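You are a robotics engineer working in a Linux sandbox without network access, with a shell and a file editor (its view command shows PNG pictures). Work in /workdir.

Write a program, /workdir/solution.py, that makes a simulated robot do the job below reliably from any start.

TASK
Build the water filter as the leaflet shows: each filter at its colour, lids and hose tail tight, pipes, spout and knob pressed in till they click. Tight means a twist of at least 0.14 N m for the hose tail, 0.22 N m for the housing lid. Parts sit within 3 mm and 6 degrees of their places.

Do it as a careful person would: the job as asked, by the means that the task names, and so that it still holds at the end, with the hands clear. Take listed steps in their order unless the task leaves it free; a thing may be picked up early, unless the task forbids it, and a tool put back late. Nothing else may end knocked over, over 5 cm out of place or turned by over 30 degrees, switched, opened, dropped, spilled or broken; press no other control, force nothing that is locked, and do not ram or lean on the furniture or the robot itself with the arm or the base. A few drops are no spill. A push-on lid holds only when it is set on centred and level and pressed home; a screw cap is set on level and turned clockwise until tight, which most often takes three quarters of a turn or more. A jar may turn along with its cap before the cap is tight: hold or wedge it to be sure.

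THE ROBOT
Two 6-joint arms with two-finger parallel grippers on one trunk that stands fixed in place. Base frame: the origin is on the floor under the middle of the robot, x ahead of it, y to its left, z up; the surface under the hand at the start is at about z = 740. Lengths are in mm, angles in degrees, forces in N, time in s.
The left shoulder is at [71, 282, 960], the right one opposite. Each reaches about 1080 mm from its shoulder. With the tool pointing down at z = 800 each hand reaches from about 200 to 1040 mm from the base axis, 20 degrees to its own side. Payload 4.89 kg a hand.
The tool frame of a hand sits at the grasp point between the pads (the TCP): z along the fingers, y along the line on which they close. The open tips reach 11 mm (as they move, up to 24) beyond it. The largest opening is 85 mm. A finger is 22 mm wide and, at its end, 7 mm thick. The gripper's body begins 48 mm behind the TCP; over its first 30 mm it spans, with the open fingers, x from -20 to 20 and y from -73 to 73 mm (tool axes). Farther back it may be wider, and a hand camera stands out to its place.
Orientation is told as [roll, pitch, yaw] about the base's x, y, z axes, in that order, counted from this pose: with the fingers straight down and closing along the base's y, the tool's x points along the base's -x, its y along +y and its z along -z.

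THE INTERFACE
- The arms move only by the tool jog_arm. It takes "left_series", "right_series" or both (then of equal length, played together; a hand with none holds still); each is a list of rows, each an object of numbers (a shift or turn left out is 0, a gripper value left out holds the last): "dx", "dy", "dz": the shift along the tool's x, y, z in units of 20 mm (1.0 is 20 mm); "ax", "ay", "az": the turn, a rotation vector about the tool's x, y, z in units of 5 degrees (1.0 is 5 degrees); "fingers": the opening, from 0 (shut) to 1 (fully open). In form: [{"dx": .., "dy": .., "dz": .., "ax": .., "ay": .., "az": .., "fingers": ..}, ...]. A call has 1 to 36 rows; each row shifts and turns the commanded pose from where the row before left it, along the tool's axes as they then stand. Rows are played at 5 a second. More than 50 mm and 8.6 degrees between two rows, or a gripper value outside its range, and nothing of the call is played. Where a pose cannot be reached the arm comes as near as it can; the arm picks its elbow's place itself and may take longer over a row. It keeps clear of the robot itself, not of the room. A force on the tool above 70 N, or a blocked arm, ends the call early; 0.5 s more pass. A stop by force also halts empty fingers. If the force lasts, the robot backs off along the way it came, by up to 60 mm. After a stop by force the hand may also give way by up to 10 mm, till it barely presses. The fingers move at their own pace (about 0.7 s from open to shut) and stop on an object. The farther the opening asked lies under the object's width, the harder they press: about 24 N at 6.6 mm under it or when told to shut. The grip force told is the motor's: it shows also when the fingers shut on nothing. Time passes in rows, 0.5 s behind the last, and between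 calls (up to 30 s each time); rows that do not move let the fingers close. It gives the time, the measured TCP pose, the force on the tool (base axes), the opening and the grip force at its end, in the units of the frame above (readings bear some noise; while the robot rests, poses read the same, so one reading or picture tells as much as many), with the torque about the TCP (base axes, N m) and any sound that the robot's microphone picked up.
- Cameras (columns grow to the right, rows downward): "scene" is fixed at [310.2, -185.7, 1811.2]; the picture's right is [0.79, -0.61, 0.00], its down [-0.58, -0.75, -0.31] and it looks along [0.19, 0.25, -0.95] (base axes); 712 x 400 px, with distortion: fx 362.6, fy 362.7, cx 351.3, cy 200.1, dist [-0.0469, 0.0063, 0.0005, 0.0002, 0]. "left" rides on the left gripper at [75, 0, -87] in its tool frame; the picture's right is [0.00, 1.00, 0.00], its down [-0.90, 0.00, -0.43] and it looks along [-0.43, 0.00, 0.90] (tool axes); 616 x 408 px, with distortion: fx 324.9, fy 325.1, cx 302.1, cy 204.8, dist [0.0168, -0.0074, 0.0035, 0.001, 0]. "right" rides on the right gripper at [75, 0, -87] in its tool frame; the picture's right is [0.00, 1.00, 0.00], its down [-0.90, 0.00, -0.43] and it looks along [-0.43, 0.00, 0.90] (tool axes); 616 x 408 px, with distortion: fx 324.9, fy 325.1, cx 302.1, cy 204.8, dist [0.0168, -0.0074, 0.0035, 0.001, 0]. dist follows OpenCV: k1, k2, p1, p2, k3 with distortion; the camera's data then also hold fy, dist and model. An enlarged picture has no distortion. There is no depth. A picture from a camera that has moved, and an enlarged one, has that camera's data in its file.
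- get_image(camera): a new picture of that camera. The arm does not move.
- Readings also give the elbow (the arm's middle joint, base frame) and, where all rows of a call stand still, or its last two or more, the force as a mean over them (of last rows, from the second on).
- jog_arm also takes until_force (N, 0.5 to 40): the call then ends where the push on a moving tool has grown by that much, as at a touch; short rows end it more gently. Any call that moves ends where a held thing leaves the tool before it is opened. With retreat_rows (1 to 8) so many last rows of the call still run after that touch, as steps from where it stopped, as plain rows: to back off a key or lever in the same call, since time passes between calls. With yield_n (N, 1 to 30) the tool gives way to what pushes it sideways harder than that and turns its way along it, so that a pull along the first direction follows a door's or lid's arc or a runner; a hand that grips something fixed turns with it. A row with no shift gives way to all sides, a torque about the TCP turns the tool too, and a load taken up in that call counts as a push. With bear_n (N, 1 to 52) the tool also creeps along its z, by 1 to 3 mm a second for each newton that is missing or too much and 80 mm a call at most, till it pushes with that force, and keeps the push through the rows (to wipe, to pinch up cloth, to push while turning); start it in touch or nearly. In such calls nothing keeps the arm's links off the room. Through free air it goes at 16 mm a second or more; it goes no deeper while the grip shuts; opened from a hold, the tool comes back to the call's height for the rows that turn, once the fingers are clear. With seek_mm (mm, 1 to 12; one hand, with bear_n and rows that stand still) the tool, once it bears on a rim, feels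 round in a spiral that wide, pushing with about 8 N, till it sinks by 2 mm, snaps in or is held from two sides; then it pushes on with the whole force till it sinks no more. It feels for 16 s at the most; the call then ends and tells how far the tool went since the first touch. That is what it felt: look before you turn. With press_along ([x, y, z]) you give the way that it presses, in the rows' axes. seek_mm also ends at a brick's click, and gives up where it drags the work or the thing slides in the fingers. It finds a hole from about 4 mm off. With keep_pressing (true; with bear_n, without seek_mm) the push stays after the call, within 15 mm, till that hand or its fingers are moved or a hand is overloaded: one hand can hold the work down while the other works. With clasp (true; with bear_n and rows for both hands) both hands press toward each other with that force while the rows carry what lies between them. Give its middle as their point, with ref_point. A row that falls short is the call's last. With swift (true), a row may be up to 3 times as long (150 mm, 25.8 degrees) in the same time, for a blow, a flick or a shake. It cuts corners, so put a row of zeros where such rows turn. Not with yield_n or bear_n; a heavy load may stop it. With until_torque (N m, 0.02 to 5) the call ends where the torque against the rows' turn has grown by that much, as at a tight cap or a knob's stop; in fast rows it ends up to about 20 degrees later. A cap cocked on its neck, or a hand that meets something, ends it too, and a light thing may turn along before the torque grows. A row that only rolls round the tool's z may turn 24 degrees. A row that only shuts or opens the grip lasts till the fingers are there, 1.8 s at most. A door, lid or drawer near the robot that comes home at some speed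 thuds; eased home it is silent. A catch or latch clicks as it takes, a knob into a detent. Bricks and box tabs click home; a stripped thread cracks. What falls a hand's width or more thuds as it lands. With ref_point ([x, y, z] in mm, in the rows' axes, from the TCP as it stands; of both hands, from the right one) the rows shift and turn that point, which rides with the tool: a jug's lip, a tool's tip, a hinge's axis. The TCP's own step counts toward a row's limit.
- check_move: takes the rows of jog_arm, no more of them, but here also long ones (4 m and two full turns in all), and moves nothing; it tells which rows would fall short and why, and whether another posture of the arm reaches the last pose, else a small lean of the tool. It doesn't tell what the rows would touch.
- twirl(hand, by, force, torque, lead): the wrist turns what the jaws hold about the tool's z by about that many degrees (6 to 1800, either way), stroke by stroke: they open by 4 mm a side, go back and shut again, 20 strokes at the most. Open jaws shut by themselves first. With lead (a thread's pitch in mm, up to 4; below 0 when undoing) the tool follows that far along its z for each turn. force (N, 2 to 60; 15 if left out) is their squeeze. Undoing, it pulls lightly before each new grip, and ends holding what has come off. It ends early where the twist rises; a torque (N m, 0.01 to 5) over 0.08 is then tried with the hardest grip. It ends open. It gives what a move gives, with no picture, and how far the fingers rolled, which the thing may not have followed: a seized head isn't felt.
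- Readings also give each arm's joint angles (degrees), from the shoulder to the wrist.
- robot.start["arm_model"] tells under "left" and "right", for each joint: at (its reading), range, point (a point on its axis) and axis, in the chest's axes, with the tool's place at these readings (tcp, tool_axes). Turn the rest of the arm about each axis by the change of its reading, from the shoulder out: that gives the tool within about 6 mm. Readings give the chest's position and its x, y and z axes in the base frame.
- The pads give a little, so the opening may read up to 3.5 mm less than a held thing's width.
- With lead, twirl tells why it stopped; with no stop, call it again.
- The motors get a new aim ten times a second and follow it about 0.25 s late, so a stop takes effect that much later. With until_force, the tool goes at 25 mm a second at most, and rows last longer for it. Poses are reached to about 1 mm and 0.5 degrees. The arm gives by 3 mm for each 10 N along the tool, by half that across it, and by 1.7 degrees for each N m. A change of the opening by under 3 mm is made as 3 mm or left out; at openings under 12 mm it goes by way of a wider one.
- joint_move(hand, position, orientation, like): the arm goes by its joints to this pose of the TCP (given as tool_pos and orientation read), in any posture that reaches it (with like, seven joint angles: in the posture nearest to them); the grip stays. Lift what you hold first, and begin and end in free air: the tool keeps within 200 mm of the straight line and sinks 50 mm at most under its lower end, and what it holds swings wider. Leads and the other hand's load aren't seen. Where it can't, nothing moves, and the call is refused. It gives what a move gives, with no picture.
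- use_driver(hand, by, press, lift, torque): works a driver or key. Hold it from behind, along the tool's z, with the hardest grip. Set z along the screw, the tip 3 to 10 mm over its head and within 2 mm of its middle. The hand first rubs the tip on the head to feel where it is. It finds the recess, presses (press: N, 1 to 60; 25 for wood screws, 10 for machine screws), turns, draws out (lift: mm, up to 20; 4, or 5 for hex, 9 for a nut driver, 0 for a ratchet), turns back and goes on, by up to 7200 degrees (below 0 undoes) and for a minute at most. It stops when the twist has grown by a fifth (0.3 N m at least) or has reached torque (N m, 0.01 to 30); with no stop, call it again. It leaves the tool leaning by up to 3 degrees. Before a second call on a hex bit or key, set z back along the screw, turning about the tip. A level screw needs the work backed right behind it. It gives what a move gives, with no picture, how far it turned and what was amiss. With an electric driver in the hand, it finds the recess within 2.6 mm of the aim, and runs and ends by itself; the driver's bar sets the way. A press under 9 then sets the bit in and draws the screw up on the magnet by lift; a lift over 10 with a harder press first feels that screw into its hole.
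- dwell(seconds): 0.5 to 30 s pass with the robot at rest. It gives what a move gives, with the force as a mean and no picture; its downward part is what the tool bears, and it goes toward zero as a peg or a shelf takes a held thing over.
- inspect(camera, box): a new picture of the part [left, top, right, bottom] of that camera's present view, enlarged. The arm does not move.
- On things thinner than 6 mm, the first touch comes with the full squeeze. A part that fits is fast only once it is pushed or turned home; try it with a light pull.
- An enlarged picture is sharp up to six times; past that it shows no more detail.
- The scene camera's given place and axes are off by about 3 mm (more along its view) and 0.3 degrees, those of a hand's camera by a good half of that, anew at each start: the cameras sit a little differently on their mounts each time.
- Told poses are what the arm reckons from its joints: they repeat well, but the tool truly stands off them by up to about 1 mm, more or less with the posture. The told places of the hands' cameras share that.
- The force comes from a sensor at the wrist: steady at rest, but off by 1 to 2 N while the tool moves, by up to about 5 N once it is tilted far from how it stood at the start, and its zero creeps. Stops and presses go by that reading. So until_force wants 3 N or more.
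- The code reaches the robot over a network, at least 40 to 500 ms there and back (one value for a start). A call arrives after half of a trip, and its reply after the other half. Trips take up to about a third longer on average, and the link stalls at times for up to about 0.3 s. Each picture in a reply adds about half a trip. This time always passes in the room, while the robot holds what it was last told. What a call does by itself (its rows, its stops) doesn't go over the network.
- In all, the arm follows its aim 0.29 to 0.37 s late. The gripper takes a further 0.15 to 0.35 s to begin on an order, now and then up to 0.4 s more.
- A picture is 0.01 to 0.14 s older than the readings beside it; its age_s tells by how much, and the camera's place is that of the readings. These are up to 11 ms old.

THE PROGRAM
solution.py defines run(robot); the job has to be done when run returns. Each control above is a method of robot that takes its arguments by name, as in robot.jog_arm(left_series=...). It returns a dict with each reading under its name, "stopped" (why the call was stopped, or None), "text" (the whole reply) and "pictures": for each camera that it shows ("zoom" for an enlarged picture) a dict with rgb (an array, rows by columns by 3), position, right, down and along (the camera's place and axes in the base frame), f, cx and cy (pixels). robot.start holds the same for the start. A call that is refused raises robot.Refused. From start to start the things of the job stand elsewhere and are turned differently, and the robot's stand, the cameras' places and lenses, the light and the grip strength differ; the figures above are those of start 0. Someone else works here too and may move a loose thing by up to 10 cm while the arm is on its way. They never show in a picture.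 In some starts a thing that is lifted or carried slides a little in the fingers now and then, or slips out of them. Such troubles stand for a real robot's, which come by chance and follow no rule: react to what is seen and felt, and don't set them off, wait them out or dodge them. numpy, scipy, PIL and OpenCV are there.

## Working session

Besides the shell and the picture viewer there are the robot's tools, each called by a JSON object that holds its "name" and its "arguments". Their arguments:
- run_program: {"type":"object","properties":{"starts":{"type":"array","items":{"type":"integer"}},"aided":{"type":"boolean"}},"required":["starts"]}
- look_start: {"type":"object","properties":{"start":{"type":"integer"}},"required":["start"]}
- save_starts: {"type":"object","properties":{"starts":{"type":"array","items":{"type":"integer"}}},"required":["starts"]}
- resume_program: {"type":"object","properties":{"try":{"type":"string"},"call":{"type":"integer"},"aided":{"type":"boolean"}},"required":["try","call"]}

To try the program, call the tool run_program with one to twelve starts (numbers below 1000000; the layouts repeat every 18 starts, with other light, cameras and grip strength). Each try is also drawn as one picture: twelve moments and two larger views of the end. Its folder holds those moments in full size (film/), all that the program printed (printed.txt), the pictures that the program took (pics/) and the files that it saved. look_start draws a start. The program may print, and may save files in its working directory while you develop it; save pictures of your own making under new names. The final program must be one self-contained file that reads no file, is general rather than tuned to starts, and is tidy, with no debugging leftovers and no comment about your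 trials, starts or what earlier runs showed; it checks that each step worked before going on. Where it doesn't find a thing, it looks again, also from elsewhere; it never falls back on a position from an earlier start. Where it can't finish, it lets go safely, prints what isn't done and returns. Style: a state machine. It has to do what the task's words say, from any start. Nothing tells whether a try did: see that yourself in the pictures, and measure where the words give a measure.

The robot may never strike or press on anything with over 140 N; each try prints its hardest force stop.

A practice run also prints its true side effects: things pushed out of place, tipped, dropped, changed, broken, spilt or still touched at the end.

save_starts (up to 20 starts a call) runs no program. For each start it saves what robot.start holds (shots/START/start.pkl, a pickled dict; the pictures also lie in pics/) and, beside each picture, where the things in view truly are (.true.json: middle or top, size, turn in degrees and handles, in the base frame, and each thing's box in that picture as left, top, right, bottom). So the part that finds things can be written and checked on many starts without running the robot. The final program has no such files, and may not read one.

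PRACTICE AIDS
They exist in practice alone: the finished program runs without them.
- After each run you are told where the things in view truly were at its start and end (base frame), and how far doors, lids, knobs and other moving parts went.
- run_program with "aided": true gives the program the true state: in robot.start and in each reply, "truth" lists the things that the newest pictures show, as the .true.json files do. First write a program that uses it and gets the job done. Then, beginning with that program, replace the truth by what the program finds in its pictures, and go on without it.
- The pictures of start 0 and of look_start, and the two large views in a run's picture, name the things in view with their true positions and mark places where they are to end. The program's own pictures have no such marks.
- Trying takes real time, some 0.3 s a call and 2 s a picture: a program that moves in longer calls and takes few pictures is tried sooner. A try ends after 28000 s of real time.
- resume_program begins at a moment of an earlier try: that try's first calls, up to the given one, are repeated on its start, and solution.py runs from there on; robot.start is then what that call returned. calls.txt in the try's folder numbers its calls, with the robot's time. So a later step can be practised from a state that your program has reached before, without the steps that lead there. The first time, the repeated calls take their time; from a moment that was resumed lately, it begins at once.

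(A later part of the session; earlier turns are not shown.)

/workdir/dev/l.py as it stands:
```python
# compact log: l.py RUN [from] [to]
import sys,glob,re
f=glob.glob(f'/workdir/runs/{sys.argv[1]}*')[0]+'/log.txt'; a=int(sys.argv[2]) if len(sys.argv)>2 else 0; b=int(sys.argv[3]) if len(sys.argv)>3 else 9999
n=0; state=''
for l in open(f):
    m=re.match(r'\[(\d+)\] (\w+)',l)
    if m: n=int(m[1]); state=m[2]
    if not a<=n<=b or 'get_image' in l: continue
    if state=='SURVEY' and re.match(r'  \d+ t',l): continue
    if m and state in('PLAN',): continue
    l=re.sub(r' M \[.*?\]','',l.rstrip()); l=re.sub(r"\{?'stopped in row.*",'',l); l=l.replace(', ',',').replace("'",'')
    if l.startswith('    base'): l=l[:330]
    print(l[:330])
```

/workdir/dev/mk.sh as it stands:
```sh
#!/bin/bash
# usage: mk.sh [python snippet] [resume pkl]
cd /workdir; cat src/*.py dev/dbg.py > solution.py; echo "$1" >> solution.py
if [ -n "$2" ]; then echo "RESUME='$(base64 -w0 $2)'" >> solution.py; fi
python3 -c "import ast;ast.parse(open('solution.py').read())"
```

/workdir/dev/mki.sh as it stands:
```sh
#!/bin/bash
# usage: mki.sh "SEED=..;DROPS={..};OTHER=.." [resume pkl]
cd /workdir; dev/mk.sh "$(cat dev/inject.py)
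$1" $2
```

View /workdir/runs/025_start306/film.png

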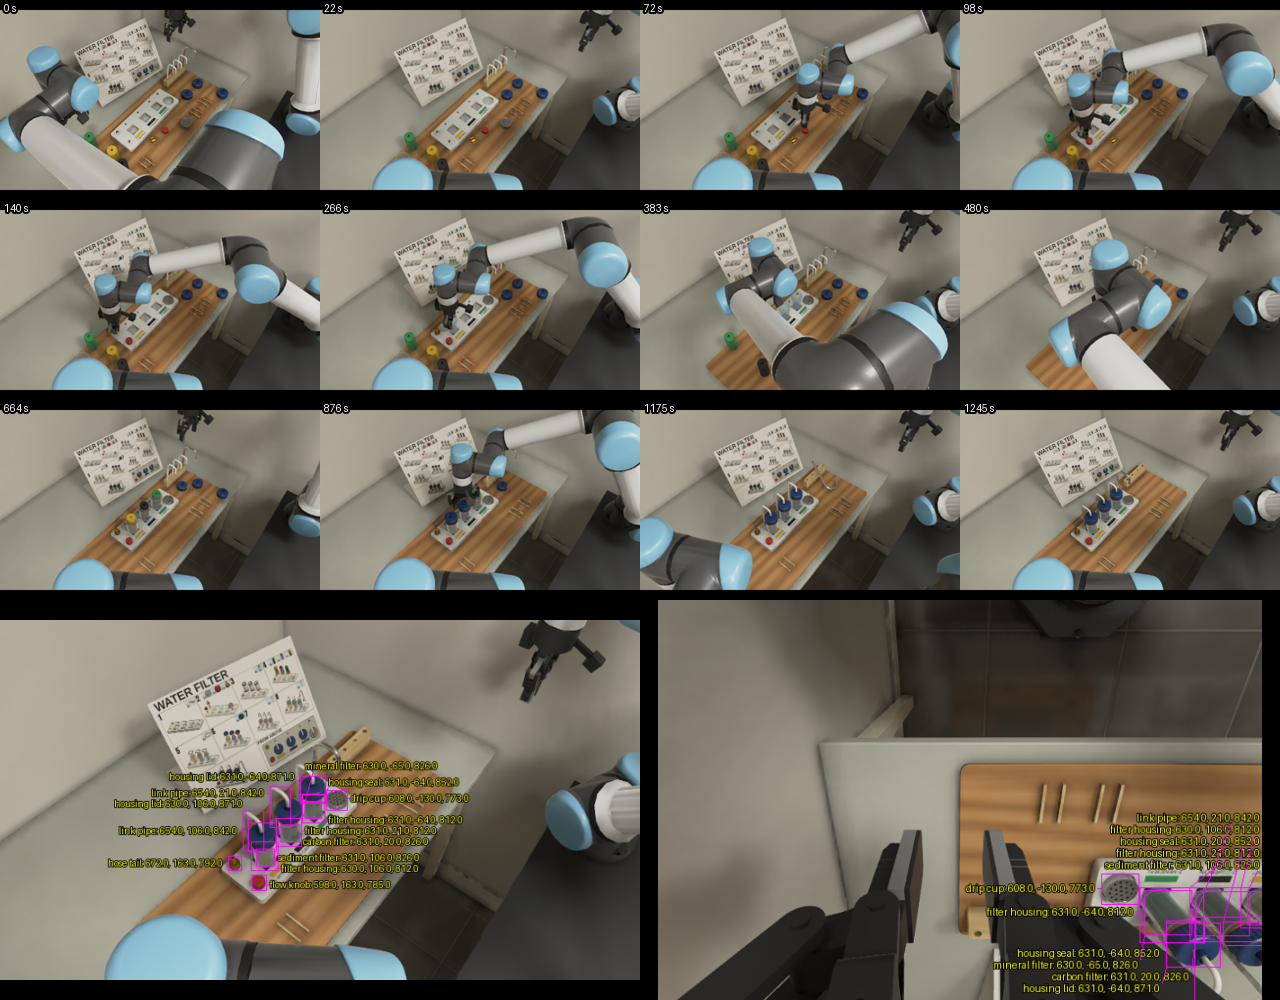

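```bash
cd /workdir; cat runs/025_start306/printed.txt | head -20; python3 dev/l.py 025_start306 283 292; python3 dev/l.py 025_start306 322 333; python3 dev/l.py 025_start322 52 60;  python3 dev/l.py 025_start322 98 108; cat dev/g1.py
```

```text
Trouble: the seal slipped out of the fingers.
Trouble: the lid was missed.
Trouble: the spout slipped out of the fingers.
undone []
[283] APPROACH lid right spin 345 lean 0 cost 0.9 drop 0.0 seat from [561.0,-230.0,767.8] to [629.9,104.7,853.4]
  284 t641.1 r 1  [629.2,-69.9,942.2] [0.0,0.4,-12.0] F [-0.9,0.0,-0.3] op 71.3 0.1
  285 t643.8 r 9  [561.1,-229.8,846.9] [-0.3,-0.3,-14.8] F [-0.7,0.8,-0.5] op 71.3 0.2
    sight 1.24 [0.0,0.5,-0.0] [-0.0,-0.0,-0.0] err [0.1,0.5,-0.2] tilt 0.0/0
[286] GRASP
  287 t645.4 r 1  [561.0,-230.0,831.3] [0.0,0.1,-15.4] F [-1.0,0.6,-0.4] op 71.3
  288 t648.5 r 11 {until_force: 6} [560.9,-230.0,776.3] [0.0,0.1,-14.8] F [-0.5,0.3,-0.2] op 71.3 0.1
  289 t650.8 r 1  [560.8,-230.0,776.5] [0.0,0.1,-14.9] F [-0.5,0.2,-0.1] op 0.0 18.8
!! Trouble: the lid was missed.
[289] RECOVER
  290 t652.3 r 1  [560.8,-230.0,776.5] [0.0,0.1,-14.9] F [-0.4,0.2,-0.2] op 14.0
  291 t654.2 r 5  [560.9,-230.0,846.3] [0.0,0.1,-14.9] F [-0.5,0.0,-0.6] op 14.0 0.1
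[291] SURVEY
    base [630.4,20.1,774.1] 0.05 [(lid,-209,-373,3),(lid,-70,-350,0),(lid,-15,-281,0),(link,30,-241,1),(link,30,-287,1),(link,29,-333,1),(spou,18,-379,1)]
[323] CARRY gap -73.1 off [-68.8,-434.7]
  324 t722.9 l 24  [628.5,106.2,907.8] [-0.2,0.4,-14.8] F [-0.7,-0.2,0.4] op 57.5 23.2
[324] AIM gap 28.5 off [-2.0,1.0]
    gauge 0.88 vs nominal [0.0,-0.1,0.2] [-0.8,-0.4,-0.0] err [0.3,0.2,0.5] tilt 0.5/1
    find_seat 1.0 [0.3,1.0,-0.0] [0.0,0.0,0.1] [630.7,21.1,774.1] 0.18
  326 t724.5 l 1  [631.2,105.7,909.5] [0.0,0.8,-14.8] F [-0.5,-0.2,-0.3] op 57.5 22.8
[326] LOWER gap 30.0 off [0.5,-0.4]
  327 t727.6 l 14 {until_force: 5} [630.8,105.9,886.0] [0.0,0.7,-14.8] F [-0.2,-0.3,0.9] op 57.5 22.9 row 12: TOUCH 
[327] SCREW gap 6.5 off [0.1,-0.2]
  328 t729.1 l 3 {bear_n: 8} [630.9,105.7,885.9] [0.1,0.7,-14.8] F [-1.8,0.1,9.2] op 57.5 22.6
  329 t732.5 l 12 {bear_n: 8,until_torque: 0.3} [631.4,105.8,884.9] [-0.4,-0.5,-134.6] F [0.2,-1.1,6.1] op 57.5 22.3
  330 t772.6 l twirl {by: 480,force: 25,torque: 0.3,lead: 3} [632.9,105.3,884.3] [-0.2,0.7,-74.7] F [-0.1,0.2,0.1] op 71.5   {fingers rolled: 480.0,strokes: 4}
  331 t798.9 l twirl {by: 480,force: 25,torque: 0.3,lead: 3} [632.9,103.8,884.3] [-0.2,0.8,-39.9] F [-0.1,0.2,0.3] op 72.4 0.1 the twist at the wrist rose to the torque asked for {fingers rolled: 119.0,strokes: 4}
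[331] RELEASE
  332 t800.8 l 5  [634.2,103.6,953.7] [-0.2,0.7,-39.9] F [-0.3,0.0,-0.3] op 72.4
[332] CHECK
    check 0.87 [-0.0,-0.4,0.8] 1.0 err [-0.8,0.7,1.0] tilt 1.0/0 | goal err [-0.5,1.1,0.1] tilt 0.0/0
[333] APPROACH lid right spin 345 lean 0 cost 3.2 drop 0.0 seat from [421.3,-353.1,769.8] to [630.7,21.1,853.4]
  334 t805.5 l 13  [328.5,448.4,1100.8] [-0.1,0.1,0.0] F [0.1,-0.5,0.2] op 72.4
  335 t807.0 r 1  [329.4,-400.1,1099.8] [0.3,0.0,0.3] F [-0.2,0.2,-0.2] op 71.3
  336 t809.9 r 10  [419.9,-356.4,847.9] [2.5,-0.2,-15.1] F [0.0,0.3,-0.4] op 71.3 0.1
    sight 1.27 [0.3,-0.3,-1.8] [-2.3,-0.4,0.0] err [-194.5,-91.6,-0.0] tilt 1.2/0
[52] APPROACH hose tail right spin 180 lean 45 cost 11.3 drop 0.0 aside from [504.7,8.9,762.5] to [494.2,-29.9,749.4]
  53 t97.6 r 1  [599.5,112.2,871.2] [0.0,0.4,29.6] F [-0.2,0.1,-0.4] op 39.6 0.1
  54 t101.1 r 13  [455.6,-18.7,827.4] [0.3,-44.8,28.5] F [-0.7,0.4,1.4] op 39.6 0.1
    sight 1.01 [0.2,-2.0,-2.0] [1.7,0.0,-0.0] err [0.3,0.0,-0.7] tilt 90.0/90
[55] GRASP
  56 t102.9 r 1  [464.6,-7.5,816.0] [0.3,-45.3,26.4] F [-0.6,0.4,1.2] op 39.6 0.1
  57 t106.0 r 11 {until_force: 6} [499.9,8.3,777.7] [-0.4,-44.7,26.9] F [-1.0,0.5,1.5] op 39.6 0.1
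  58 t107.7 r 1  [499.8,8.4,777.7] [-0.4,-44.7,26.9] F [-1.1,0.1,1.0] op 0.0 21.0
!! Trouble: the hose tail was missed.
[58] RECOVER
  59 t109.4 r 1  [499.8,8.4,777.7] [-0.4,-44.7,26.9] F [-0.7,0.5,1.2] op 13.9 0.1
  60 t111.4 r 5  [455.5,-13.7,826.4] [-0.4,-44.7,26.9] F [0.1,0.7,0.6] op 13.9 0.1
[60] SURVEY
    base [631.2,-30.3,773.6] -0.03 [(sedi,-43,252,0),(carb,-101,244,0),(mine,49,253,0),(lid,-212,-404,14),(lid,-101,-416,18),(lid,-52,-275,0),(seal,-150,165,0),(seal,-165,-188,0),(seal,-167,-272,0),(hous,-176,295,0),(hous,-223,473,87),(hous,169,470,87),(link,29,-240,1),(link,30,-286,1),(link,29,-333,1),(spou,18,-380,1),(hose,-13
[98] APPROACH hose tail left spin 285 lean 45 cost 11.3 drop 0.0 aside from [494.2,-30.2,762.4] to [494.2,-30.2,749.6]
  99 t199.9 l 11  [445.5,-2.1,826.3] [0.2,-44.9,-30.1] F [-0.9,1.6,-0.2] op 39.6 0.1
    sight 0.94 [-2.4,-0.7,0.6] [-0.9,3.4,-0.0] err [2.0,-0.1,0.4] tilt 90.0/94
[100] GRASP
  101 t201.7 l 1  [455.3,-5.8,817.3] [0.0,-45.1,-33.5] F [-1.2,1.8,-0.7] op 40.1 0.1
  102 t205.0 l 12 {until_force: 6} [487.0,-27.4,777.0] [0.0,-45.1,-33.4] F [-0.4,1.7,-0.2] op 39.6
  103 t206.6 l 1  [487.0,-27.5,777.1] [0.0,-45.1,-33.4] F [-0.5,1.6,-0.3] op 25.9 25.6
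  104 t208.2 l 3  [487.0,-27.4,807.2] [0.0,-45.0,-33.4] F [-0.4,1.4,-0.4] op 0.0 20.9 row 3: the held thing left the tool 
!! Trouble: the hose tail slipped out of the fingers.
[104] RECOVER
  105 t209.7 l 1  [487.0,-27.5,807.2] [0.0,-45.1,-33.4] F [-0.4,1.3,-0.7] op 13.9 0.1
  106 t211.7 l 5  [445.4,-0.4,856.2] [0.0,-45.1,-33.4] F [-0.7,2.1,-0.9] op 13.9 0.1
[106] SURVEY
    base [631.0,-30.6,773.0] -0.15 [(sedi,-43,252,0),(carb,-101,244,0),(mine,49,253,0),(lid,-211,-405,14),(lid,-52,-276,0),(lid,-100,-417,17),(hose,-130,10,90),(seal,-151,165,0),(seal,-166,-188,0),(seal,-166,-273,0),(hous,-176,295,0),(hous,-224,472,87),(hous,167,472,87),(link,28,-332,1),(link,30,-241,1),(link,30,-287,1),(spou,18
exec(open('/workdir/dev/dv.py').read())
ims=[]
for n in map(int,sys.argv[2:]):
    v=getv(sys.argv[1],n); h=v.job.hand; im=v.rgb.copy()*1.2
    parts=[h.held] if h.load else v.job.bench.loose
    for part in parts:
        for f in part.kind.outline:
            p=part.pose
            for u in v.project(p(f.edges(p.inv()(v.camera.p))[0]))[::2]:
                x,y=int(round(u[0])),int(round(u[1]))
                if 0<=x<616 and 0<=y<408: im[y,x]=CY
    ims.append(tag(np.ascontiguousarray(im[::-1,::-1]),n))
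save(tile(ims,2))
```

```bash
cd /workdir; grep -h -B3 "slipped out\|slid in" runs/02[15]*/log.txt | grep -v "^    \(gauge\|sight\)" | cut -c1-190 | sed 's/ F \[.*M \[[^]]*\]//' ; dev/mki.sh "SEED=3;DROPS={'link pipe':.2,'spout':.3};OTHER=.12"
```

```text
  135 t312.3 l 12 {'until_force': 6} [410.4, 186.8, 841.6] [0.1, -0.3, -44.0] op 70.0   
  136 t314.3 l 1  [410.4, 186.9, 841.8] [0.2, -0.3, -44.0] op 55.7 36.5  
  137 t316.4 l 3  [410.3, 187.0, 871.5] [0.2, -0.4, -44.0] op 48.4 35.0  
!! Trouble: the housing slipped out of the fingers.
--
[285] CARRY gap -60.6 off [-165.1, -188.2]
  286 t597.0 l 17  [465.9, -292.4, 907.7] [-0.2, 0.0, 0.1] op 0.0 30.3 row 4: the held thing left the tool {'stopped in row 4 (left hand)': 'the held
!! Trouble: the seal slipped out of the fingers.
--
[181] CARRY gap -60.8 off [-149.6, 80.2]
  182 t462.8 l 15  [538.0, 128.1, 919.0] [-0.7, 0.2, -6.2] op 0.0 18.5 row 8: the held thing left the tool {'stopped in row 8 (left hand)': 'the h
!! Trouble: the seal slipped out of the fingers.
--
  429 t1122.3 r 12 {'until_force': 6} [660.3, -359.8, 940.0] [-0.3, -32.6, -0.5] op 25.2   
  430 t1123.8 r 1  [660.2, -359.7, 939.9] [-0.2, -32.6, -0.6] op 10.8 22.6  
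  431 t1126.3 r 6  [659.9, -359.6, 992.1] [-0.3, -32.7, -0.5] op 0.0 18.2 row 6: the held thing left the tool {'stopped in row 6 (right hand)': 'the h
!! Trouble: the spout slipped out of the fingers.
--
[59] CARRY gap 43.1 off [-35.6, 50.5]
  60 t102.5 r 18  [480.2, 78.6, 814.0] [0.2, 45.0, 18.2] op 0.0 33.9 row 1: the held thing left the tool {'stopped in row 1 (right hand)': 'the held 
!! Trouble: the hose tail slipped out of the fingers.
--
  242 t549.5 r 6 {'until_force': 4} [565.9, -378.0, 783.5] [0.3, 0.1, 0.3] op 13.9 0.1 row 6: TOUCH {'stopped in row 6 (right hand)': "the force on t
  243 t551.1 r 1  [565.9, -377.9, 783.5] [-0.1, -0.1, -0.2] op 5.3 32.6  
  244 t552.5 r 3  [566.0, -377.3, 813.5] [-0.1, -0.1, -0.2] op 0.0 26.3 row 3: the held thing left the tool {'stopped in row 3 (right hand)': 'the 
!! Trouble: the seal slipped out of the fingers.
--
  102 t205.0 l 12 {'until_force': 6} [487.0, -27.4, 777.0] [0.0, -45.1, -33.4] op 39.6   
  103 t206.6 l 1  [487.0, -27.5, 777.1] [0.0, -45.1, -33.4] op 25.9 25.6  
  104 t208.2 l 3  [487.0, -27.4, 807.2] [0.0, -45.0, -33.4] op 0.0 20.9 row 3: the held thing left the tool {'stopped in row 3 (left hand)': 'the h
!! Trouble: the hose tail slipped out of the fingers.
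```

{"name": "run_program", "arguments": {"starts": [324,325,326,327,329,331,333,334,336,339,340,341], "aided": true}}

```text
start 324: the program ran to its end; ended at 1137 s after 463 calls; force stops 0; side effects: none; picture: runs/026_start324/film.png
truly, at the start (base frame, mm): drip cup middle [464.0, -80.0, 763.0], turned 149.0 degrees; filter housing middle [662.0, 352.0, 802.0], turned -139.0 degrees; sediment filter middle [598.0, 255.0, 798.0], turned 144.0 degrees; housing seal middle [481.0, 185.0, 761.0], turned -90.0 degrees; filter housing middle [409.0, 281.0, 802.0], turned -50.0 degrees; carbon filter middle [528.0, 268.0, 798.0], turned -90.0 degrees; housing seal middle [466.0, -168.0, 761.0], turned -90.0 degrees; filter housing middle [451.0, 375.0, 802.0], turned -142.0 degrees; mineral filter middle [717.0, 272.0, 798.0], turned 130.0 degrees; housing seal middle [466.0, -252.0, 761.0], turned -90.0 degrees; hose tail middle [524.0, 77.0, 763.0], turned -111.0 degrees; flow knob middle [519.0, 9.0, 760.0], turned -19.0 degrees; housing lid middle [561.0, -230.0, 768.0], turned -90.0 degrees; link pipe middle [661.0, -221.0, 835.0], turned -90.0 degrees; housing lid middle [561.0, -330.0, 768.0], turned -90.0 degrees; link pipe middle [661.0, -267.0, 835.0], turned -90.0 degrees
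truly, at the end (base frame, mm): drip cup middle [608.0, -129.0, 773.0], turned 135.0 degrees; filter housing middle [631.0, -65.0, 812.0], turned -179.0 degrees; sediment filter middle [630.0, 106.0, 826.0], turned 135.0 degrees; housing seal middle [631.0, 105.0, 852.0], turned -101.0 degrees; filter housing middle [631.0, 20.0, 812.0], turned -89.0 degrees; carbon filter middle [631.0, 20.0, 826.0], turned -118.0 degrees; housing seal middle [630.0, 20.0, 852.0], turned -108.0 degrees; filter housing middle [631.0, 105.0, 812.0], turned -179.0 degrees; mineral filter middle [630.0, -65.0, 826.0], turned 101.0 degrees; housing seal middle [631.0, -65.0, 852.0], turned 28.0 degrees; hose tail middle [673.0, 162.0, 792.0], turned -149.0 degrees; flow knob middle [599.0, 162.0, 785.0], turned -16.0 degrees; housing lid middle [631.0, 105.0, 871.0], turned -87.0 degrees; link pipe middle [654.0, 105.0, 842.0], turned -90.0 degrees; housing lid middle [631.0, -65.0, 871.0], turned -89.0 degrees; link pipe middle [654.0, 20.0, 842.0], turned -90.0 degrees
Trouble: (injected) the hose tail slipped out of the fingers.
Trouble: (injected) the seal slipped out of the fingers.
Trouble: (injected) the link pipe slipped out of the fingers.
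undone []

start 325: the program ran to its end; ended at 1747 s after 719 calls; force stops 0; side effects: none; picture: runs/026_start325/film.png
truly, at the start (base frame, mm): drip cup middle [463.0, -186.0, 763.0], turned 1.0 degrees; filter housing middle [844.0, 228.0, 766.0], turned -124.0 degrees; sediment filter middle [566.0, 158.0, 798.0], turned -88.0 degrees; housing seal middle [481.0, 85.0, 761.0], turned -90.0 degrees; filter housing middle [531.0, 294.0, 802.0], turned 75.0 degrees; carbon filter middle [507.0, 167.0, 798.0], turned -172.0 degrees; housing seal middle [466.0, -268.0, 761.0], turned -90.0 degrees; filter housing middle [429.0, 256.0, 802.0], turned 106.0 degrees; mineral filter middle [671.0, 132.0, 798.0], turned -116.0 degrees; housing seal middle [466.0, -352.0, 761.0], turned -90.0 degrees; hose tail middle [466.0, 7.0, 763.0], turned 67.0 degrees; flow knob middle [482.0, -63.0, 760.0], turned -147.0 degrees; housing lid middle [548.0, -355.0, 768.0], turned 9.0 degrees; link pipe middle [661.0, -321.0, 835.0], turned -90.0 degrees; housing lid middle [561.0, -430.0, 768.0], turned -90.0 degrees; link pipe middle [661.0, -367.0, 835.0], turned -90.0 degrees
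truly, at the end (base frame, mm): drip cup middle [608.0, -229.0, 773.0], turned 3.0 degrees; filter housing middle [631.0, -165.0, 812.0], turned -179.0 degrees; sediment filter middle [630.0, 5.0, 826.0], turned -106.0 degrees; housing seal middle [631.0, 6.0, 852.0], turned -115.0 degrees; filter housing middle [631.0, -80.0, 812.0], turned 91.0 degrees; carbon filter middle [631.0, -81.0, 826.0], turned 174.0 degrees; housing seal middle [631.0, -80.0, 852.0], turned -109.0 degrees; filter housing middle [631.0, 5.0, 812.0], turned 91.0 degrees; mineral filter middle [631.0, -165.0, 826.0], turned -129.0 degrees; hose tail middle [673.0, 62.0, 792.0], turned 168.0 degrees; flow knob middle [599.0, 62.0, 785.0], turned -134.0 degrees; housing lid middle [631.0, -80.0, 871.0], turned 72.0 degrees; link pipe middle [654.0, -80.0, 842.0], turned -90.0 degrees; housing lid middle [631.0, -165.0, 871.0], turned -4.0 degrees; link pipe middle [654.0, 5.0, 842.0], turned -90.0 degrees; housing lid middle [631.0, 5.0, 871.0], turned -53.0 degrees
Trouble: (injected) the drip cup slipped out of the fingers.
Trouble: (injected) the knob slipped out of the fingers.
Trouble: (injected) the lid slipped out of the fingers.
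Trouble: (injected) the spout slipped out of the fingers.
Trouble: the spout was missed.
Trouble: no spout is in sight and in reach.
Trouble: no spout is in sight and in reach.
Trouble: no spout is in sight and in reach.
Trouble: no spout is in sight and in reach.
Trouble: no spout is in sight and in reach.
Trouble: no spout is in sight and in reach.
Trouble: no spout is in sight and in reach.
Trouble: no spout is in sight and in reach.
Trouble: no spout is in sight and in reach.
Trouble: the spout was missed.
undone [18]

start 326: the program ran to its end; ended at 501 s after 235 calls; force stops 0; side effects: none; picture: runs/026_start326/film.png
truly, at the start (base frame, mm): drip cup middle [664.0, 100.0, 763.0], turned -64.0 degrees; filter housing middle [920.0, 373.0, 802.0], turned 26.0 degrees; sediment filter middle [789.0, 272.0, 798.0], turned -90.0 degrees; housing seal middle [681.0, 185.0, 761.0], turned -90.0 degrees; filter housing middle [736.0, 387.0, 802.0], turned 173.0 degrees; carbon filter middle [711.0, 253.0, 798.0], turned 26.0 degrees; housing seal middle [666.0, -168.0, 761.0], turned -90.0 degrees; filter housing middle [647.0, 344.0, 802.0], turned -151.0 degrees; mineral filter middle [860.0, 228.0, 798.0], turned 116.0 degrees; housing seal middle [666.0, -252.0, 761.0], turned -90.0 degrees; hose tail middle [737.0, 171.0, 763.0], turned 148.0 degrees; flow knob middle [669.0, -28.0, 760.0], turned -4.0 degrees; housing lid middle [770.0, -232.0, 768.0], turned -63.0 degrees; link pipe middle [861.0, -221.0, 835.0], turned -90.0 degrees; housing lid middle [761.0, -330.0, 768.0], turned -90.0 degrees; link pipe middle [861.0, -267.0, 835.0], turned -90.0 degrees
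truly, at the end (base frame, mm): drip cup middle [808.0, -130.0, 773.0], turned -78.0 degrees; filter housing middle [830.0, 105.0, 812.0], turned 0.0 degrees; sediment filter middle [789.0, 272.0, 798.0], turned -90.0 degrees; housing seal middle [681.0, 185.0, 761.0], turned -90.0 degrees; filter housing middle [736.0, 387.0, 802.0], turned 173.0 degrees; carbon filter middle [711.0, 253.0, 798.0], turned 26.0 degrees; housing seal middle [666.0, -168.0, 761.0], turned -90.0 degrees; filter housing middle [831.0, 20.0, 812.0], turned -180.0 degrees; mineral filter middle [829.0, 351.0, 798.0], turned 116.0 degrees; housing seal middle [666.0, -252.0, 761.0], turned -90.0 degrees; hose tail middle [872.0, 162.0, 792.0], turned -172.0 degrees; flow knob middle [798.0, 162.0, 785.0], turned 10.0 degrees; housing lid middle [770.0, -232.0, 768.0], turned -63.0 degrees; link pipe middle [861.0, -221.0, 835.0], turned -90.0 degrees; housing lid middle [761.0, -330.0, 768.0], turned -90.0 degrees; link pipe middle [861.0, -267.0, 835.0], turned -90.0 degrees
Trouble: the hose tail was missed.
Trouble: (injected) the housing slipped out of the fingers.
Trouble: the housing is not where it was.
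Trouble: the left hand did not arrive: it fell short.
Trouble: the left hand did not arrive: it fell short.
Trouble: the left hand did not arrive: it fell short.
Trouble: the left hand did not arrive: it fell short.
Trouble: the left hand did not arrive: it fell short.
Trouble: the left hand did not arrive: it fell short.
Trouble: the left hand did not arrive: it fell short.
Trouble: the left hand did not arrive: it fell short.
Trouble: the left hand did not arrive: it fell short.
Trouble: the left hand did not arrive: it fell short.
Trouble: the left hand did not arrive: it fell short.
Trouble: the left hand did not arrive: it fell short.
Trouble: the left hand did not arrive: it fell short.
Trouble: the left hand did not arrive: it fell short.
Trouble: the left hand did not arrive: it fell short.
Trouble: the left hand did not arrive: it fell short.
Trouble: the left hand did not arrive: it fell short.
Trouble: the left hand did not arrive: it fell short.
Trouble: the left hand did not arrive: it fell short.
Trouble: the left hand did not arrive: it fell short.
Trouble: the left hand did not arrive: it fell short.
undone [4, 5, 6, 7, 8, 9, 10, 11, 12, 13, 14, 15, 16, 17, 18]

start 327: the program ran to its end; ended at 1419 s after 595 calls; force stops 0; side effects: none; picture: runs/026_start327/film.png
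truly, at the start (base frame, mm): drip cup middle [458.0, -173.0, 763.0], turned -179.0 degrees; filter housing middle [671.0, 247.0, 802.0], turned -62.0 degrees; sediment filter middle [553.0, 143.0, 798.0], turned 25.0 degrees; housing seal middle [431.0, 85.0, 761.0], turned -90.0 degrees; filter housing middle [571.0, 401.0, 766.0], turned 160.0 degrees; carbon filter middle [482.0, 151.0, 798.0], turned 12.0 degrees; housing seal middle [416.0, -268.0, 761.0], turned -90.0 degrees; filter housing middle [360.0, 309.0, 802.0], turned -153.0 degrees; mineral filter middle [689.0, 158.0, 798.0], turned 47.0 degrees; housing seal middle [416.0, -352.0, 761.0], turned -90.0 degrees; hose tail middle [446.0, 5.0, 767.0], turned -90.0 degrees; flow knob middle [448.0, -63.0, 760.0], turned 22.0 degrees; housing lid middle [511.0, -330.0, 768.0], turned -90.0 degrees; link pipe middle [611.0, -321.0, 835.0], turned -90.0 degrees; housing lid middle [511.0, -430.0, 768.0], turned -90.0 degrees; link pipe middle [611.0, -367.0, 835.0], turned -90.0 degrees
truly, at the end (base frame, mm): drip cup middle [557.0, -230.0, 773.0], turned 167.0 degrees; filter housing middle [581.0, 5.0, 812.0], turned -89.0 degrees; sediment filter middle [581.0, 6.0, 826.0], turned 10.0 degrees; housing seal middle [581.0, -79.0, 852.0], turned -69.0 degrees; filter housing middle [581.0, -165.0, 812.0], turned 91.0 degrees; carbon filter middle [581.0, -79.0, 826.0], turned -1.0 degrees; housing seal middle [581.0, 6.0, 852.0], turned -58.0 degrees; filter housing middle [581.0, -80.0, 812.0], turned -179.0 degrees; mineral filter middle [580.0, -165.0, 826.0], turned 17.0 degrees; housing seal middle [581.0, -164.0, 852.0], turned -70.0 degrees; hose tail middle [623.0, 62.0, 792.0],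 turned -69.0 degrees; flow knob middle [549.0, 62.0, 785.0], turned 28.0 degrees; housing lid middle [581.0, -80.0, 871.0], turned -55.0 degrees; link pipe middle [604.0, -80.0, 842.0], turned -90.0 degrees; housing lid middle [581.0, -165.0, 871.0], turned -88.0 degrees; link pipe middle [604.0, 6.0, 842.0], turned -90.0 degrees
Trouble: (injected) the knob slipped out of the fingers.
Trouble: (injected) the seal slipped out of the fingers.
Trouble: (injected) the lid slipped out of the fingers.
Trouble: the lid does not go in.
Trouble: the lid does not go in.
undone []

start 329: the program ran to its end; ended at 1281 s after 530 calls; force stops 0; side effects: none; picture: runs/026_start329/film.png
truly, at the start (base frame, mm): drip cup middle [446.0, -85.0, 763.0], turned -90.0 degrees; filter housing middle [667.0, 401.0, 802.0], turned -119.0 degrees; sediment filter middle [539.0, 272.0, 798.0], turned -90.0 degrees; housing seal middle [431.0, 185.0, 761.0], turned -90.0 degrees; filter housing middle [360.0, 172.0, 802.0], turned 1.0 degrees; carbon filter middle [447.0, 272.0, 798.0], turned -90.0 degrees; housing seal middle [416.0, -168.0, 761.0], turned -90.0 degrees; filter housing middle [389.0, 362.0, 802.0], turned 142.0 degrees; mineral filter middle [689.0, 141.0, 798.0], turned 171.0 degrees; housing seal middle [416.0, -252.0, 761.0], turned -90.0 degrees; hose tail middle [456.0, 31.0, 763.0], turned 75.0 degrees; flow knob middle [406.0, -11.0, 760.0], turned 86.0 degrees; housing lid middle [499.0, -243.0, 768.0], turned -68.0 degrees; link pipe middle [611.0, -221.0, 835.0], turned -90.0 degrees; housing lid middle [511.0, -330.0, 768.0], turned -90.0 degrees; link pipe middle [611.0, -267.0, 835.0], turned -90.0 degrees
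truly, at the end (base frame, mm): drip cup middle [557.0, -130.0, 773.0], turned -77.0 degrees; filter housing middle [581.0, 20.0, 812.0], turned -179.0 degrees; sediment filter middle [581.0, 105.0, 826.0], turned -103.0 degrees; housing seal middle [581.0, 105.0, 852.0], turned -106.0 degrees; filter housing middle [581.0, 105.0, 812.0], turned 1.0 degrees; carbon filter middle [581.0, 20.0, 826.0], turned -117.0 degrees; housing seal middle [581.0, 20.0, 852.0], turned -120.0 degrees; filter housing middle [581.0, -65.0, 812.0], turned 91.0 degrees; mineral filter middle [580.0, -65.0, 826.0], turned 140.0 degrees; housing seal middle [581.0, -64.0, 852.0], turned -109.0 degrees; hose tail middle [624.0, 162.0, 792.0], turned -179.0 degrees; flow knob middle [550.0, 162.0, 785.0], turned 54.0 degrees; housing lid middle [581.0, 105.0, 871.0], turned -47.0 degrees; link pipe middle [605.0, 20.0, 842.0], turned -90.0 degrees; housing lid middle [581.0, -65.0, 871.0], turned -91.0 degrees; link pipe middle [605.0, 105.0, 842.0], turned -90.0 degrees
Trouble: the drip cup was missed.
Trouble: (injected) the knob slipped out of the fingers.
Trouble: (injected) the hose tail slipped out of the fingers.
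Trouble: (injected) the link pipe slipped out of the fingers.
undone []

start 331: the program ran to its end; ended at 1724 s after 697 calls; force stops 0; side effects: none; picture: runs/026_start331/film.png
truly, at the start (base frame, mm): drip cup middle [497.0, -69.0, 763.0], turned -93.0 degrees; filter housing middle [740.0, 346.0, 802.0], turned 154.0 degrees; sediment filter middle [596.0, 254.0, 798.0], turned -146.0 degrees; housing seal middle [481.0, 185.0, 761.0], turned -90.0 degrees; filter housing middle [640.0, 370.0, 802.0], turned -176.0 degrees; carbon filter middle [497.0, 272.0, 798.0], turned -90.0 degrees; housing seal middle [466.0, -168.0, 761.0], turned -90.0 degrees; filter housing middle [548.0, 366.0, 802.0], turned -96.0 degrees; mineral filter middle [677.0, 242.0, 798.0], turned -112.0 degrees; housing seal middle [466.0, -252.0, 761.0], turned -90.0 degrees; hose tail middle [473.0, 78.0, 763.0], turned 16.0 degrees; flow knob middle [529.0, -11.0, 760.0], turned 8.0 degrees; housing lid middle [550.0, -236.0, 768.0], turned -170.0 degrees; link pipe middle [661.0, -221.0, 835.0], turned -90.0 degrees; housing lid middle [561.0, -330.0, 768.0], turned -90.0 degrees; link pipe middle [661.0, -267.0, 835.0], turned -90.0 degrees
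truly, at the end (base frame, mm): drip cup middle [606.0, -130.0, 773.0], turned -109.0 degrees; filter housing middle [630.0, 20.0, 812.0], turned 90.0 degrees; sediment filter middle [633.0, 105.0, 826.0], turned -157.0 degrees; housing seal middle [632.0, 105.0, 852.0], turned -102.0 degrees; filter housing middle [631.0, 105.0, 812.0], turned -180.0 degrees; carbon filter middle [631.0, 19.0, 826.0], turned -118.0 degrees; housing seal middle [631.0, 20.0, 852.0], turned -109.0 degrees; filter housing middle [630.0, -65.0, 812.0], turned -180.0 degrees; mineral filter middle [631.0, -64.0, 826.0], turned -139.0 degrees; housing seal middle [630.0, -65.0, 852.0], turned -116.0 degrees; hose tail middle [674.0, 161.0, 792.0], turned -120.0 degrees; flow knob middle [600.0, 162.0, 785.0], turned 22.0 degrees; housing lid middle [631.0, 105.0, 871.0], turned -156.0 degrees; link pipe middle [655.0, 105.0, 842.0], turned -91.0 degrees; housing lid middle [630.0, -65.0, 871.0], turned -69.0 degrees; link pipe middle [654.0, 20.0, 842.0], turned -90.0 degrees
Trouble: (injected) the housing slipped out of the fingers.
Trouble: the housing is not where it was.
Trouble: the housing does not go in.
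Trouble: the housing does not go in.
Trouble: the housing does not go in.
Trouble: the left hand did not arrive: it fell short.
Trouble: the left hand did not arrive: it fell short.
Trouble: the left hand finds no clear way.
undone []

start 333: the program ran to its end; ended at 1532 s after 606 calls; force stops 0; side effects: none; picture: runs/026_start333/film.png
truly, at the start (base frame, mm): drip cup middle [560.0, -93.0, 763.0], turned 159.0 degrees; filter housing middle [810.0, 509.0, 766.0], turned 7.0 degrees; sediment filter middle [723.0, 232.0, 798.0], turned 165.0 degrees; housing seal middle [581.0, 185.0, 761.0], turned -90.0 degrees; filter housing middle [693.0, 382.0, 802.0], turned 76.0 degrees; carbon filter middle [575.0, 276.0, 798.0], turned -137.0 degrees; housing seal middle [566.0, -168.0, 761.0], turned -90.0 degrees; filter housing middle [552.0, 379.0, 802.0], turned 8.0 degrees; mineral filter middle [817.0, 284.0, 798.0], turned -94.0 degrees; housing seal middle [566.0, -252.0, 761.0], turned -90.0 degrees; hose tail middle [613.0, 92.0, 763.0], turned -69.0 degrees; flow knob middle [596.0, 10.0, 760.0], turned -90.0 degrees; housing lid middle [661.0, -230.0, 768.0], turned -90.0 degrees; link pipe middle [761.0, -221.0, 835.0], turned -90.0 degrees; housing lid middle [657.0, -401.0, 765.0], turned 170.0 degrees; link pipe middle [761.0, -267.0, 835.0], turned -90.0 degrees
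truly, at the end (base frame, mm): drip cup middle [708.0, -130.0, 773.0], turned 129.0 degrees; filter housing middle [731.0, -65.0, 812.0], turned -90.0 degrees; sediment filter middle [729.0, 105.0, 826.0], turned 159.0 degrees; housing seal middle [731.0, 105.0, 852.0], turned -104.0 degrees; filter housing middle [731.0, 20.0, 812.0], turned 1.0 degrees; carbon filter middle [732.0, 20.0, 826.0], turned -151.0 degrees; housing seal middle [732.0, 20.0, 852.0], turned -116.0 degrees; filter housing middle [731.0, 105.0, 812.0], turned 1.0 degrees; mineral filter middle [731.0, -65.0, 826.0], turned -124.0 degrees; hose tail middle [773.0, 162.0, 792.0], turned -117.0 degrees; flow knob middle [699.0, 162.0, 785.0], turned -90.0 degrees; housing lid middle [731.0, 20.0, 871.0], turned -84.0 degrees; link pipe middle [754.0, 105.0, 842.0], turned -90.0 degrees; housing lid middle [731.0, -65.0, 871.0], turned -132.0 degrees; link pipe middle [755.0, 20.0, 842.0], turned -90.0 degrees; housing lid middle [731.0, 105.0, 871.0], turned -2.0 degrees
Trouble: (injected) the hose tail slipped out of the fingers.
Trouble: (injected) the sediment filter slipped out of the fingers.
Trouble: (injected) the link pipe slipped out of the fingers.
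Trouble: (injected) the spout slipped out of the fingers.
undone []

start 334: the program ran to its end; ended at 1289 s after 557 calls; force stops 0; side effects: none; picture: runs/026_start334/film.png
truly, at the start (base frame, mm): drip cup middle [463.0, -121.0, 763.0], turned 92.0 degrees; filter housing middle [741.0, 227.0, 802.0], turned 2.0 degrees; sediment filter middle [554.0, 155.0, 798.0], turned 80.0 degrees; housing seal middle [481.0, 85.0, 761.0], turned -90.0 degrees; filter housing middle [552.0, 403.0, 766.0], turned -143.0 degrees; carbon filter middle [497.0, 172.0, 798.0], turned -90.0 degrees; housing seal middle [466.0, -268.0, 761.0], turned -90.0 degrees; filter housing middle [411.0, 187.0, 802.0], turned -105.0 degrees; mineral filter middle [647.0, 146.0, 798.0], turned 175.0 degrees; housing seal middle [466.0, -352.0, 761.0], turned -90.0 degrees; hose tail middle [538.0, 68.0, 763.0], turned -12.0 degrees; flow knob middle [478.0, -61.0, 760.0], turned -35.0 degrees; housing lid middle [562.0, -345.0, 768.0], turned -143.0 degrees; link pipe middle [661.0, -321.0, 835.0], turned -90.0 degrees; housing lid middle [561.0, -430.0, 768.0], turned -90.0 degrees; link pipe middle [661.0, -367.0, 835.0], turned -90.0 degrees
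truly, at the end (base frame, mm): drip cup middle [608.0, -230.0, 773.0], turned 62.0 degrees; filter housing middle [631.0, -80.0, 812.0], turned 1.0 degrees; sediment filter middle [630.0, 4.0, 826.0], turned 92.0 degrees; housing seal middle [631.0, -80.0, 852.0], turned -117.0 degrees; filter housing middle [631.0, -165.0, 812.0], turned -179.0 degrees; carbon filter middle [630.0, -81.0, 826.0], turned -117.0 degrees; housing seal middle [631.0, 5.0, 852.0], turned -60.0 degrees; filter housing middle [631.0, 5.0, 812.0], turned -89.0 degrees; mineral filter middle [631.0, -164.0, 826.0], turned 162.0 degrees; hose tail middle [673.0, 62.0, 792.0], turned -136.0 degrees; flow knob middle [599.0, 62.0, 785.0], turned -34.0 degrees; housing lid middle [631.0, 5.0, 871.0], turned -92.0 degrees; link pipe middle [654.0, 5.0, 842.0], turned -90.0 degrees; housing lid middle [631.0, -165.0, 871.0], turned -91.0 degrees; link pipe middle [654.0, -80.0, 842.0], turned -90.0 degrees; housing lid middle [631.0, -80.0, 871.0], turned 67.0 degrees
Trouble: the hose tail slipped out of the fingers.
Trouble: (injected) the housing slipped out of the fingers.
Trouble: (injected) the housing slipped out of the fingers.
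Trouble: (injected) the seal slipped out of the fingers.
Trouble: (injected) the link pipe slipped out of the fingers.
undone []

start 336: the program ran to its end; ended at 861 s after 434 calls; force stops 0; side effects: filter pack0 on the floor; picture: runs/026_start336/film.png
truly, at the start (base frame, mm): drip cup middle [611.0, -26.0, 763.0], turned 166.0 degrees; filter housing middle [832.0, 381.0, 802.0], turned 94.0 degrees; sediment filter middle [689.0, 272.0, 798.0], turned -90.0 degrees; housing seal middle [581.0, 185.0, 761.0], turned -90.0 degrees; filter housing middle [689.0, 360.0, 802.0], turned -91.0 degrees; carbon filter middle [561.0, 266.0, 798.0], turned -64.0 degrees; housing seal middle [566.0, -168.0, 761.0], turned -90.0 degrees; filter housing middle [569.0, 379.0, 802.0], turned -28.0 degrees; mineral filter middle [824.0, 242.0, 798.0], turned 175.0 degrees; housing seal middle [566.0, -252.0, 761.0], turned -90.0 degrees; hose tail middle [553.0, 123.0, 763.0], turned 98.0 degrees; flow knob middle [623.0, 38.0, 760.0], turned 26.0 degrees; housing lid middle [661.0, -230.0, 768.0], turned -90.0 degrees; link pipe middle [761.0, -221.0, 835.0], turned -90.0 degrees; housing lid middle [661.0, -330.0, 768.0], turned -90.0 degrees; link pipe middle [761.0, -267.0, 835.0], turned -90.0 degrees
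truly, at the end (base frame, mm): drip cup middle [707.0, -130.0, 773.0], turned 151.0 degrees; filter housing middle [731.0, 105.0, 812.0], turned 90.0 degrees; sediment filter middle [156.0, 461.0, 20.0], turned 115.0 degrees; housing seal middle [581.0, 185.0, 761.0], turned -90.0 degrees; filter housing middle [731.0, -65.0, 812.0], turned -180.0 degrees; carbon filter middle [561.0, 266.0, 798.0], turned -64.0 degrees; housing seal middle [566.0, -168.0, 761.0], turned -90.0 degrees; filter housing middle [731.0, 20.0, 812.0], turned -90.0 degrees; mineral filter middle [824.0, 242.0, 798.0], turned 175.0 degrees; housing seal middle [566.0, -252.0, 761.0], turned -90.0 degrees; hose tail middle [773.0, 162.0, 792.0], turned -176.0 degrees; flow knob middle [699.0, 162.0, 785.0], turned 26.0 degrees; housing lid middle [661.0, -230.0, 768.0], turned -90.0 degrees; link pipe middle [761.0, -221.0, 835.0], turned -90.0 degrees; housing lid middle [661.0, -330.0, 768.0], turned -90.0 degrees; link pipe middle [761.0, -267.0, 835.0], turned -90.0 degrees
The housing stands too high; setting it in again.
Trouble: (injected) the sediment filter slipped out of the fingers.
Trouble: no sediment filter is in sight and in reach.
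Trouble: no sediment filter is in sight and in reach.
Trouble: no sediment filter is in sight and in reach.
Trouble: no sediment filter is in sight and in reach.
Trouble: no sediment filter is in sight and in reach.
Trouble: no sediment filter is in sight and in reach.
Trouble: no sediment filter is in sight and in reach.
Trouble: no sediment filter is in sight and in reach.
Trouble: no sediment filter is in sight and in reach.
Trouble: no sediment filter is in sight and in reach.
Trouble: no sediment filter is in sight and in reach.
undone [6, 7, 8, 9, 10, 11, 12, 13, 14, 15, 16, 17, 18]

start 339: the program ran to its end; ended at 1092 s after 546 calls; force stops 0; side effects: none; picture: runs/026_start339/film.png
truly, at the start (base frame, mm): drip cup middle [607.0, -159.0, 763.0], turned -96.0 degrees; filter housing middle [806.0, 278.0, 802.0], turned -100.0 degrees; sediment filter middle [660.0, 154.0, 798.0], turned 126.0 degrees; housing seal middle [581.0, 85.0, 761.0], turned -90.0 degrees; filter housing middle [708.0, 260.0, 802.0], turned 180.0 degrees; carbon filter middle [597.0, 172.0, 798.0], turned -90.0 degrees; housing seal middle [566.0, -268.0, 761.0], turned -90.0 degrees; filter housing middle [567.0, 241.0, 802.0], turned 160.0 degrees; mineral filter middle [772.0, 124.0, 798.0], turned 180.0 degrees; housing seal middle [566.0, -352.0, 761.0], turned -90.0 degrees; hose tail middle [609.0, 19.0, 763.0], turned 100.0 degrees; flow knob middle [575.0, -56.0, 760.0], turned 92.0 degrees; housing lid middle [663.0, -340.0, 768.0], turned 96.0 degrees; link pipe middle [761.0, -321.0, 835.0], turned -90.0 degrees; housing lid middle [661.0, -430.0, 768.0], turned -90.0 degrees; link pipe middle [761.0, -367.0, 835.0], turned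 -90.0 degrees
truly, at the end (base frame, mm): drip cup middle [708.0, -231.0, 773.0], turned -112.0 degrees; filter housing middle [731.0, -165.0, 812.0], turned 179.0 degrees; sediment filter middle [731.0, 6.0, 826.0], turned 130.0 degrees; housing seal middle [581.0, 85.0, 761.0], turned -90.0 degrees; filter housing middle [731.0, 5.0, 812.0], turned -179.0 degrees; carbon filter middle [730.0, -79.0, 826.0], turned -116.0 degrees; housing seal middle [566.0, -268.0, 761.0], turned -90.0 degrees; filter housing middle [731.0, -80.0, 812.0], turned 180.0 degrees; mineral filter middle [623.0, -230.0, 798.0], turned 164.0 degrees; housing seal middle [566.0, -352.0, 761.0], turned -90.0 degrees; hose tail middle [773.0, 62.0, 792.0], turned -174.0 degrees; flow knob middle [699.0, 62.0, 785.0], turned 92.0 degrees; housing lid middle [663.0, -340.0, 768.0], turned 96.0 degrees; link pipe middle [761.0, -321.0, 835.0], turned -90.0 degrees; housing lid middle [661.0, -430.0, 768.0], turned -90.0 degrees; link pipe middle [761.0, -367.0, 835.0], turned -90.0 degrees
Trouble: the housing is not where it was.
The housing stands too high; setting it in again.
The housing stands too high; setting it in again.
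Trouble: (injected) the carbon filter slipped out of the fingers.
Trouble: the carbon filter was missed.
Trouble: the carbon filter was missed.
Trouble: the carbon filter was missed.
Trouble: the carbon filter was missed.
Trouble: the left hand did not arrive: it fell short.
Trouble: the carbon filter was missed.
Trouble: the carbon filter was missed.
Trouble: the carbon filter was missed.
Trouble: the left hand did not arrive: it fell short.
Trouble: the carbon filter was missed.
Trouble: the carbon filter was missed.
Trouble: the left hand did not arrive: it fell short.
Trouble: the carbon filter was missed.
undone [7, 8, 9, 10, 11, 12, 13, 14, 15, 16, 17, 18]

start 340: the program ran to its end; ended at 1194 s after 513 calls; force stops 0; side effects: none; picture: runs/026_start340/film.png
truly, at the start (base frame, mm): drip cup middle [486.0, -118.0, 763.0], turned 160.0 degrees; filter housing middle [800.0, 439.0, 766.0], turned 148.0 degrees; sediment filter middle [589.0, 222.0, 798.0], turned -90.0 degrees; housing seal middle [481.0, 135.0, 761.0], turned -90.0 degrees; filter housing middle [409.0, 442.0, 766.0], turned -146.0 degrees; carbon filter middle [530.0, 213.0, 798.0], turned -91.0 degrees; housing seal middle [466.0, -218.0, 761.0], turned -90.0 degrees; filter housing middle [456.0, 265.0, 802.0], turned 59.0 degrees; mineral filter middle [681.0, 222.0, 798.0], turned -90.0 degrees; housing seal middle [466.0, -302.0, 761.0], turned -90.0 degrees; hose tail middle [506.0, 9.0, 763.0], turned 133.0 degrees; flow knob middle [466.0, -36.0, 760.0], turned 75.0 degrees; housing lid middle [579.0, -305.0, 768.0], turned -23.0 degrees; link pipe middle [661.0, -271.0, 835.0], turned -90.0 degrees; housing lid middle [532.0, -447.0, 767.0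], turned -158.0 degrees; link pipe middle [661.0, -317.0, 835.0], turned -90.0 degrees
truly, at the end (base frame, mm): drip cup middle [607.0, -180.0, 773.0], turned 160.0 degrees; filter housing middle [631.0, -115.0, 812.0], turned 91.0 degrees; sediment filter middle [631.0, 55.0, 826.0], turned -104.0 degrees; housing seal middle [630.0, -115.0, 852.0], turned -70.0 degrees; filter housing middle [631.0, -30.0, 812.0], turned 1.0 degrees; carbon filter middle [630.0, -29.0, 826.0], turned -105.0 degrees; housing seal middle [631.0, -30.0, 852.0], turned -75.0 degrees; filter housing middle [631.0, 55.0, 812.0], turned 1.0 degrees; mineral filter middle [630.0, -115.0, 826.0], turned -108.0 degrees; housing seal middle [631.0, 56.0, 852.0], turned -61.0 degrees; hose tail middle [673.0, 112.0, 792.0], turned 47.0 degrees; flow knob middle [599.0, 112.0, 785.0], turned 75.0 degrees; housing lid middle [631.0, -30.0, 871.0], turned -106.0 degrees; link pipe middle [654.0, 55.0, 842.0], turned -90.0 degrees; housing lid middle [631.0, -115.0, 871.0], turned -64.0 degrees; link pipe middle [654.0, -30.0, 842.0], turned -90.0 degrees
Trouble: (injected) the housing slipped out of the fingers.
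Trouble: (injected) the lid slipped out of the fingers.
Trouble: (injected) the link pipe slipped out of the fingers.
undone []

start 341: the program ran to its end; ended at 1127 s after 452 calls; force stops 0; side effects: none; picture: runs/026_start341/film.png
truly, at the start (base frame, mm): drip cup middle [493.0, -110.0, 763.0], turned -168.0 degrees; filter housing middle [726.0, 343.0, 802.0], turned 16.0 degrees; sediment filter middle [609.0, 178.0, 798.0], turned 174.0 degrees; housing seal middle [481.0, 135.0, 761.0], turned -90.0 degrees; filter housing middle [595.0, 347.0, 802.0], turned -6.0 degrees; carbon filter middle [462.0, 223.0, 798.0], turned -150.0 degrees; housing seal middle [466.0, -218.0, 761.0], turned -90.0 degrees; filter housing middle [450.0, 330.0, 802.0], turned 171.0 degrees; mineral filter middle [677.0, 176.0, 798.0], turned 79.0 degrees; housing seal middle [466.0, -302.0, 761.0], turned -90.0 degrees; hose tail middle [460.0, 52.0, 763.0], turned -28.0 degrees; flow knob middle [539.0, 33.0, 760.0], turned 180.0 degrees; housing lid middle [561.0, -280.0, 768.0], turned -90.0 degrees; link pipe middle [661.0, -271.0, 835.0], turned -90.0 degrees; housing lid middle [561.0, -380.0, 768.0], turned -90.0 degrees; link pipe middle [661.0, -317.0, 835.0], turned -90.0 degrees
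truly, at the end (base frame, mm): drip cup middle [607.0, -180.0, 773.0], turned -168.0 degrees; filter housing middle [631.0, -30.0, 812.0], turned 1.0 degrees; sediment filter middle [630.0, 56.0, 826.0], turned 178.0 degrees; housing seal middle [631.0, 55.0, 852.0], turned -115.0 degrees; filter housing middle [631.0, -115.0, 812.0], turned -89.0 degrees; carbon filter middle [630.0, -31.0, 826.0], turned -163.0 degrees; housing seal middle [631.0, -115.0, 852.0], turned -118.0 degrees; filter housing middle [631.0, 55.0, 812.0], turned -179.0 degrees; mineral filter middle [631.0, -115.0, 826.0], turned 50.0 degrees; housing seal middle [630.0, -30.0, 852.0], turned -109.0 degrees; hose tail middle [673.0, 112.0, 792.0], turned -134.0 degrees; flow knob middle [599.0, 112.0, 785.0], turned -151.0 degrees; housing lid middle [631.0, 55.0, 871.0], turned -68.0 degrees; link pipe middle [654.0, 55.0, 842.0], turned -90.0 degrees; housing lid middle [631.0, -115.0, 871.0], turned -88.0 degrees; link pipe middle [654.0, -30.0, 842.0], turned -90.0 degrees
Trouble: (injected) the link pipe slipped out of the fingers.
Trouble: (injected) the spout slipped out of the fingers.
undone []
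```

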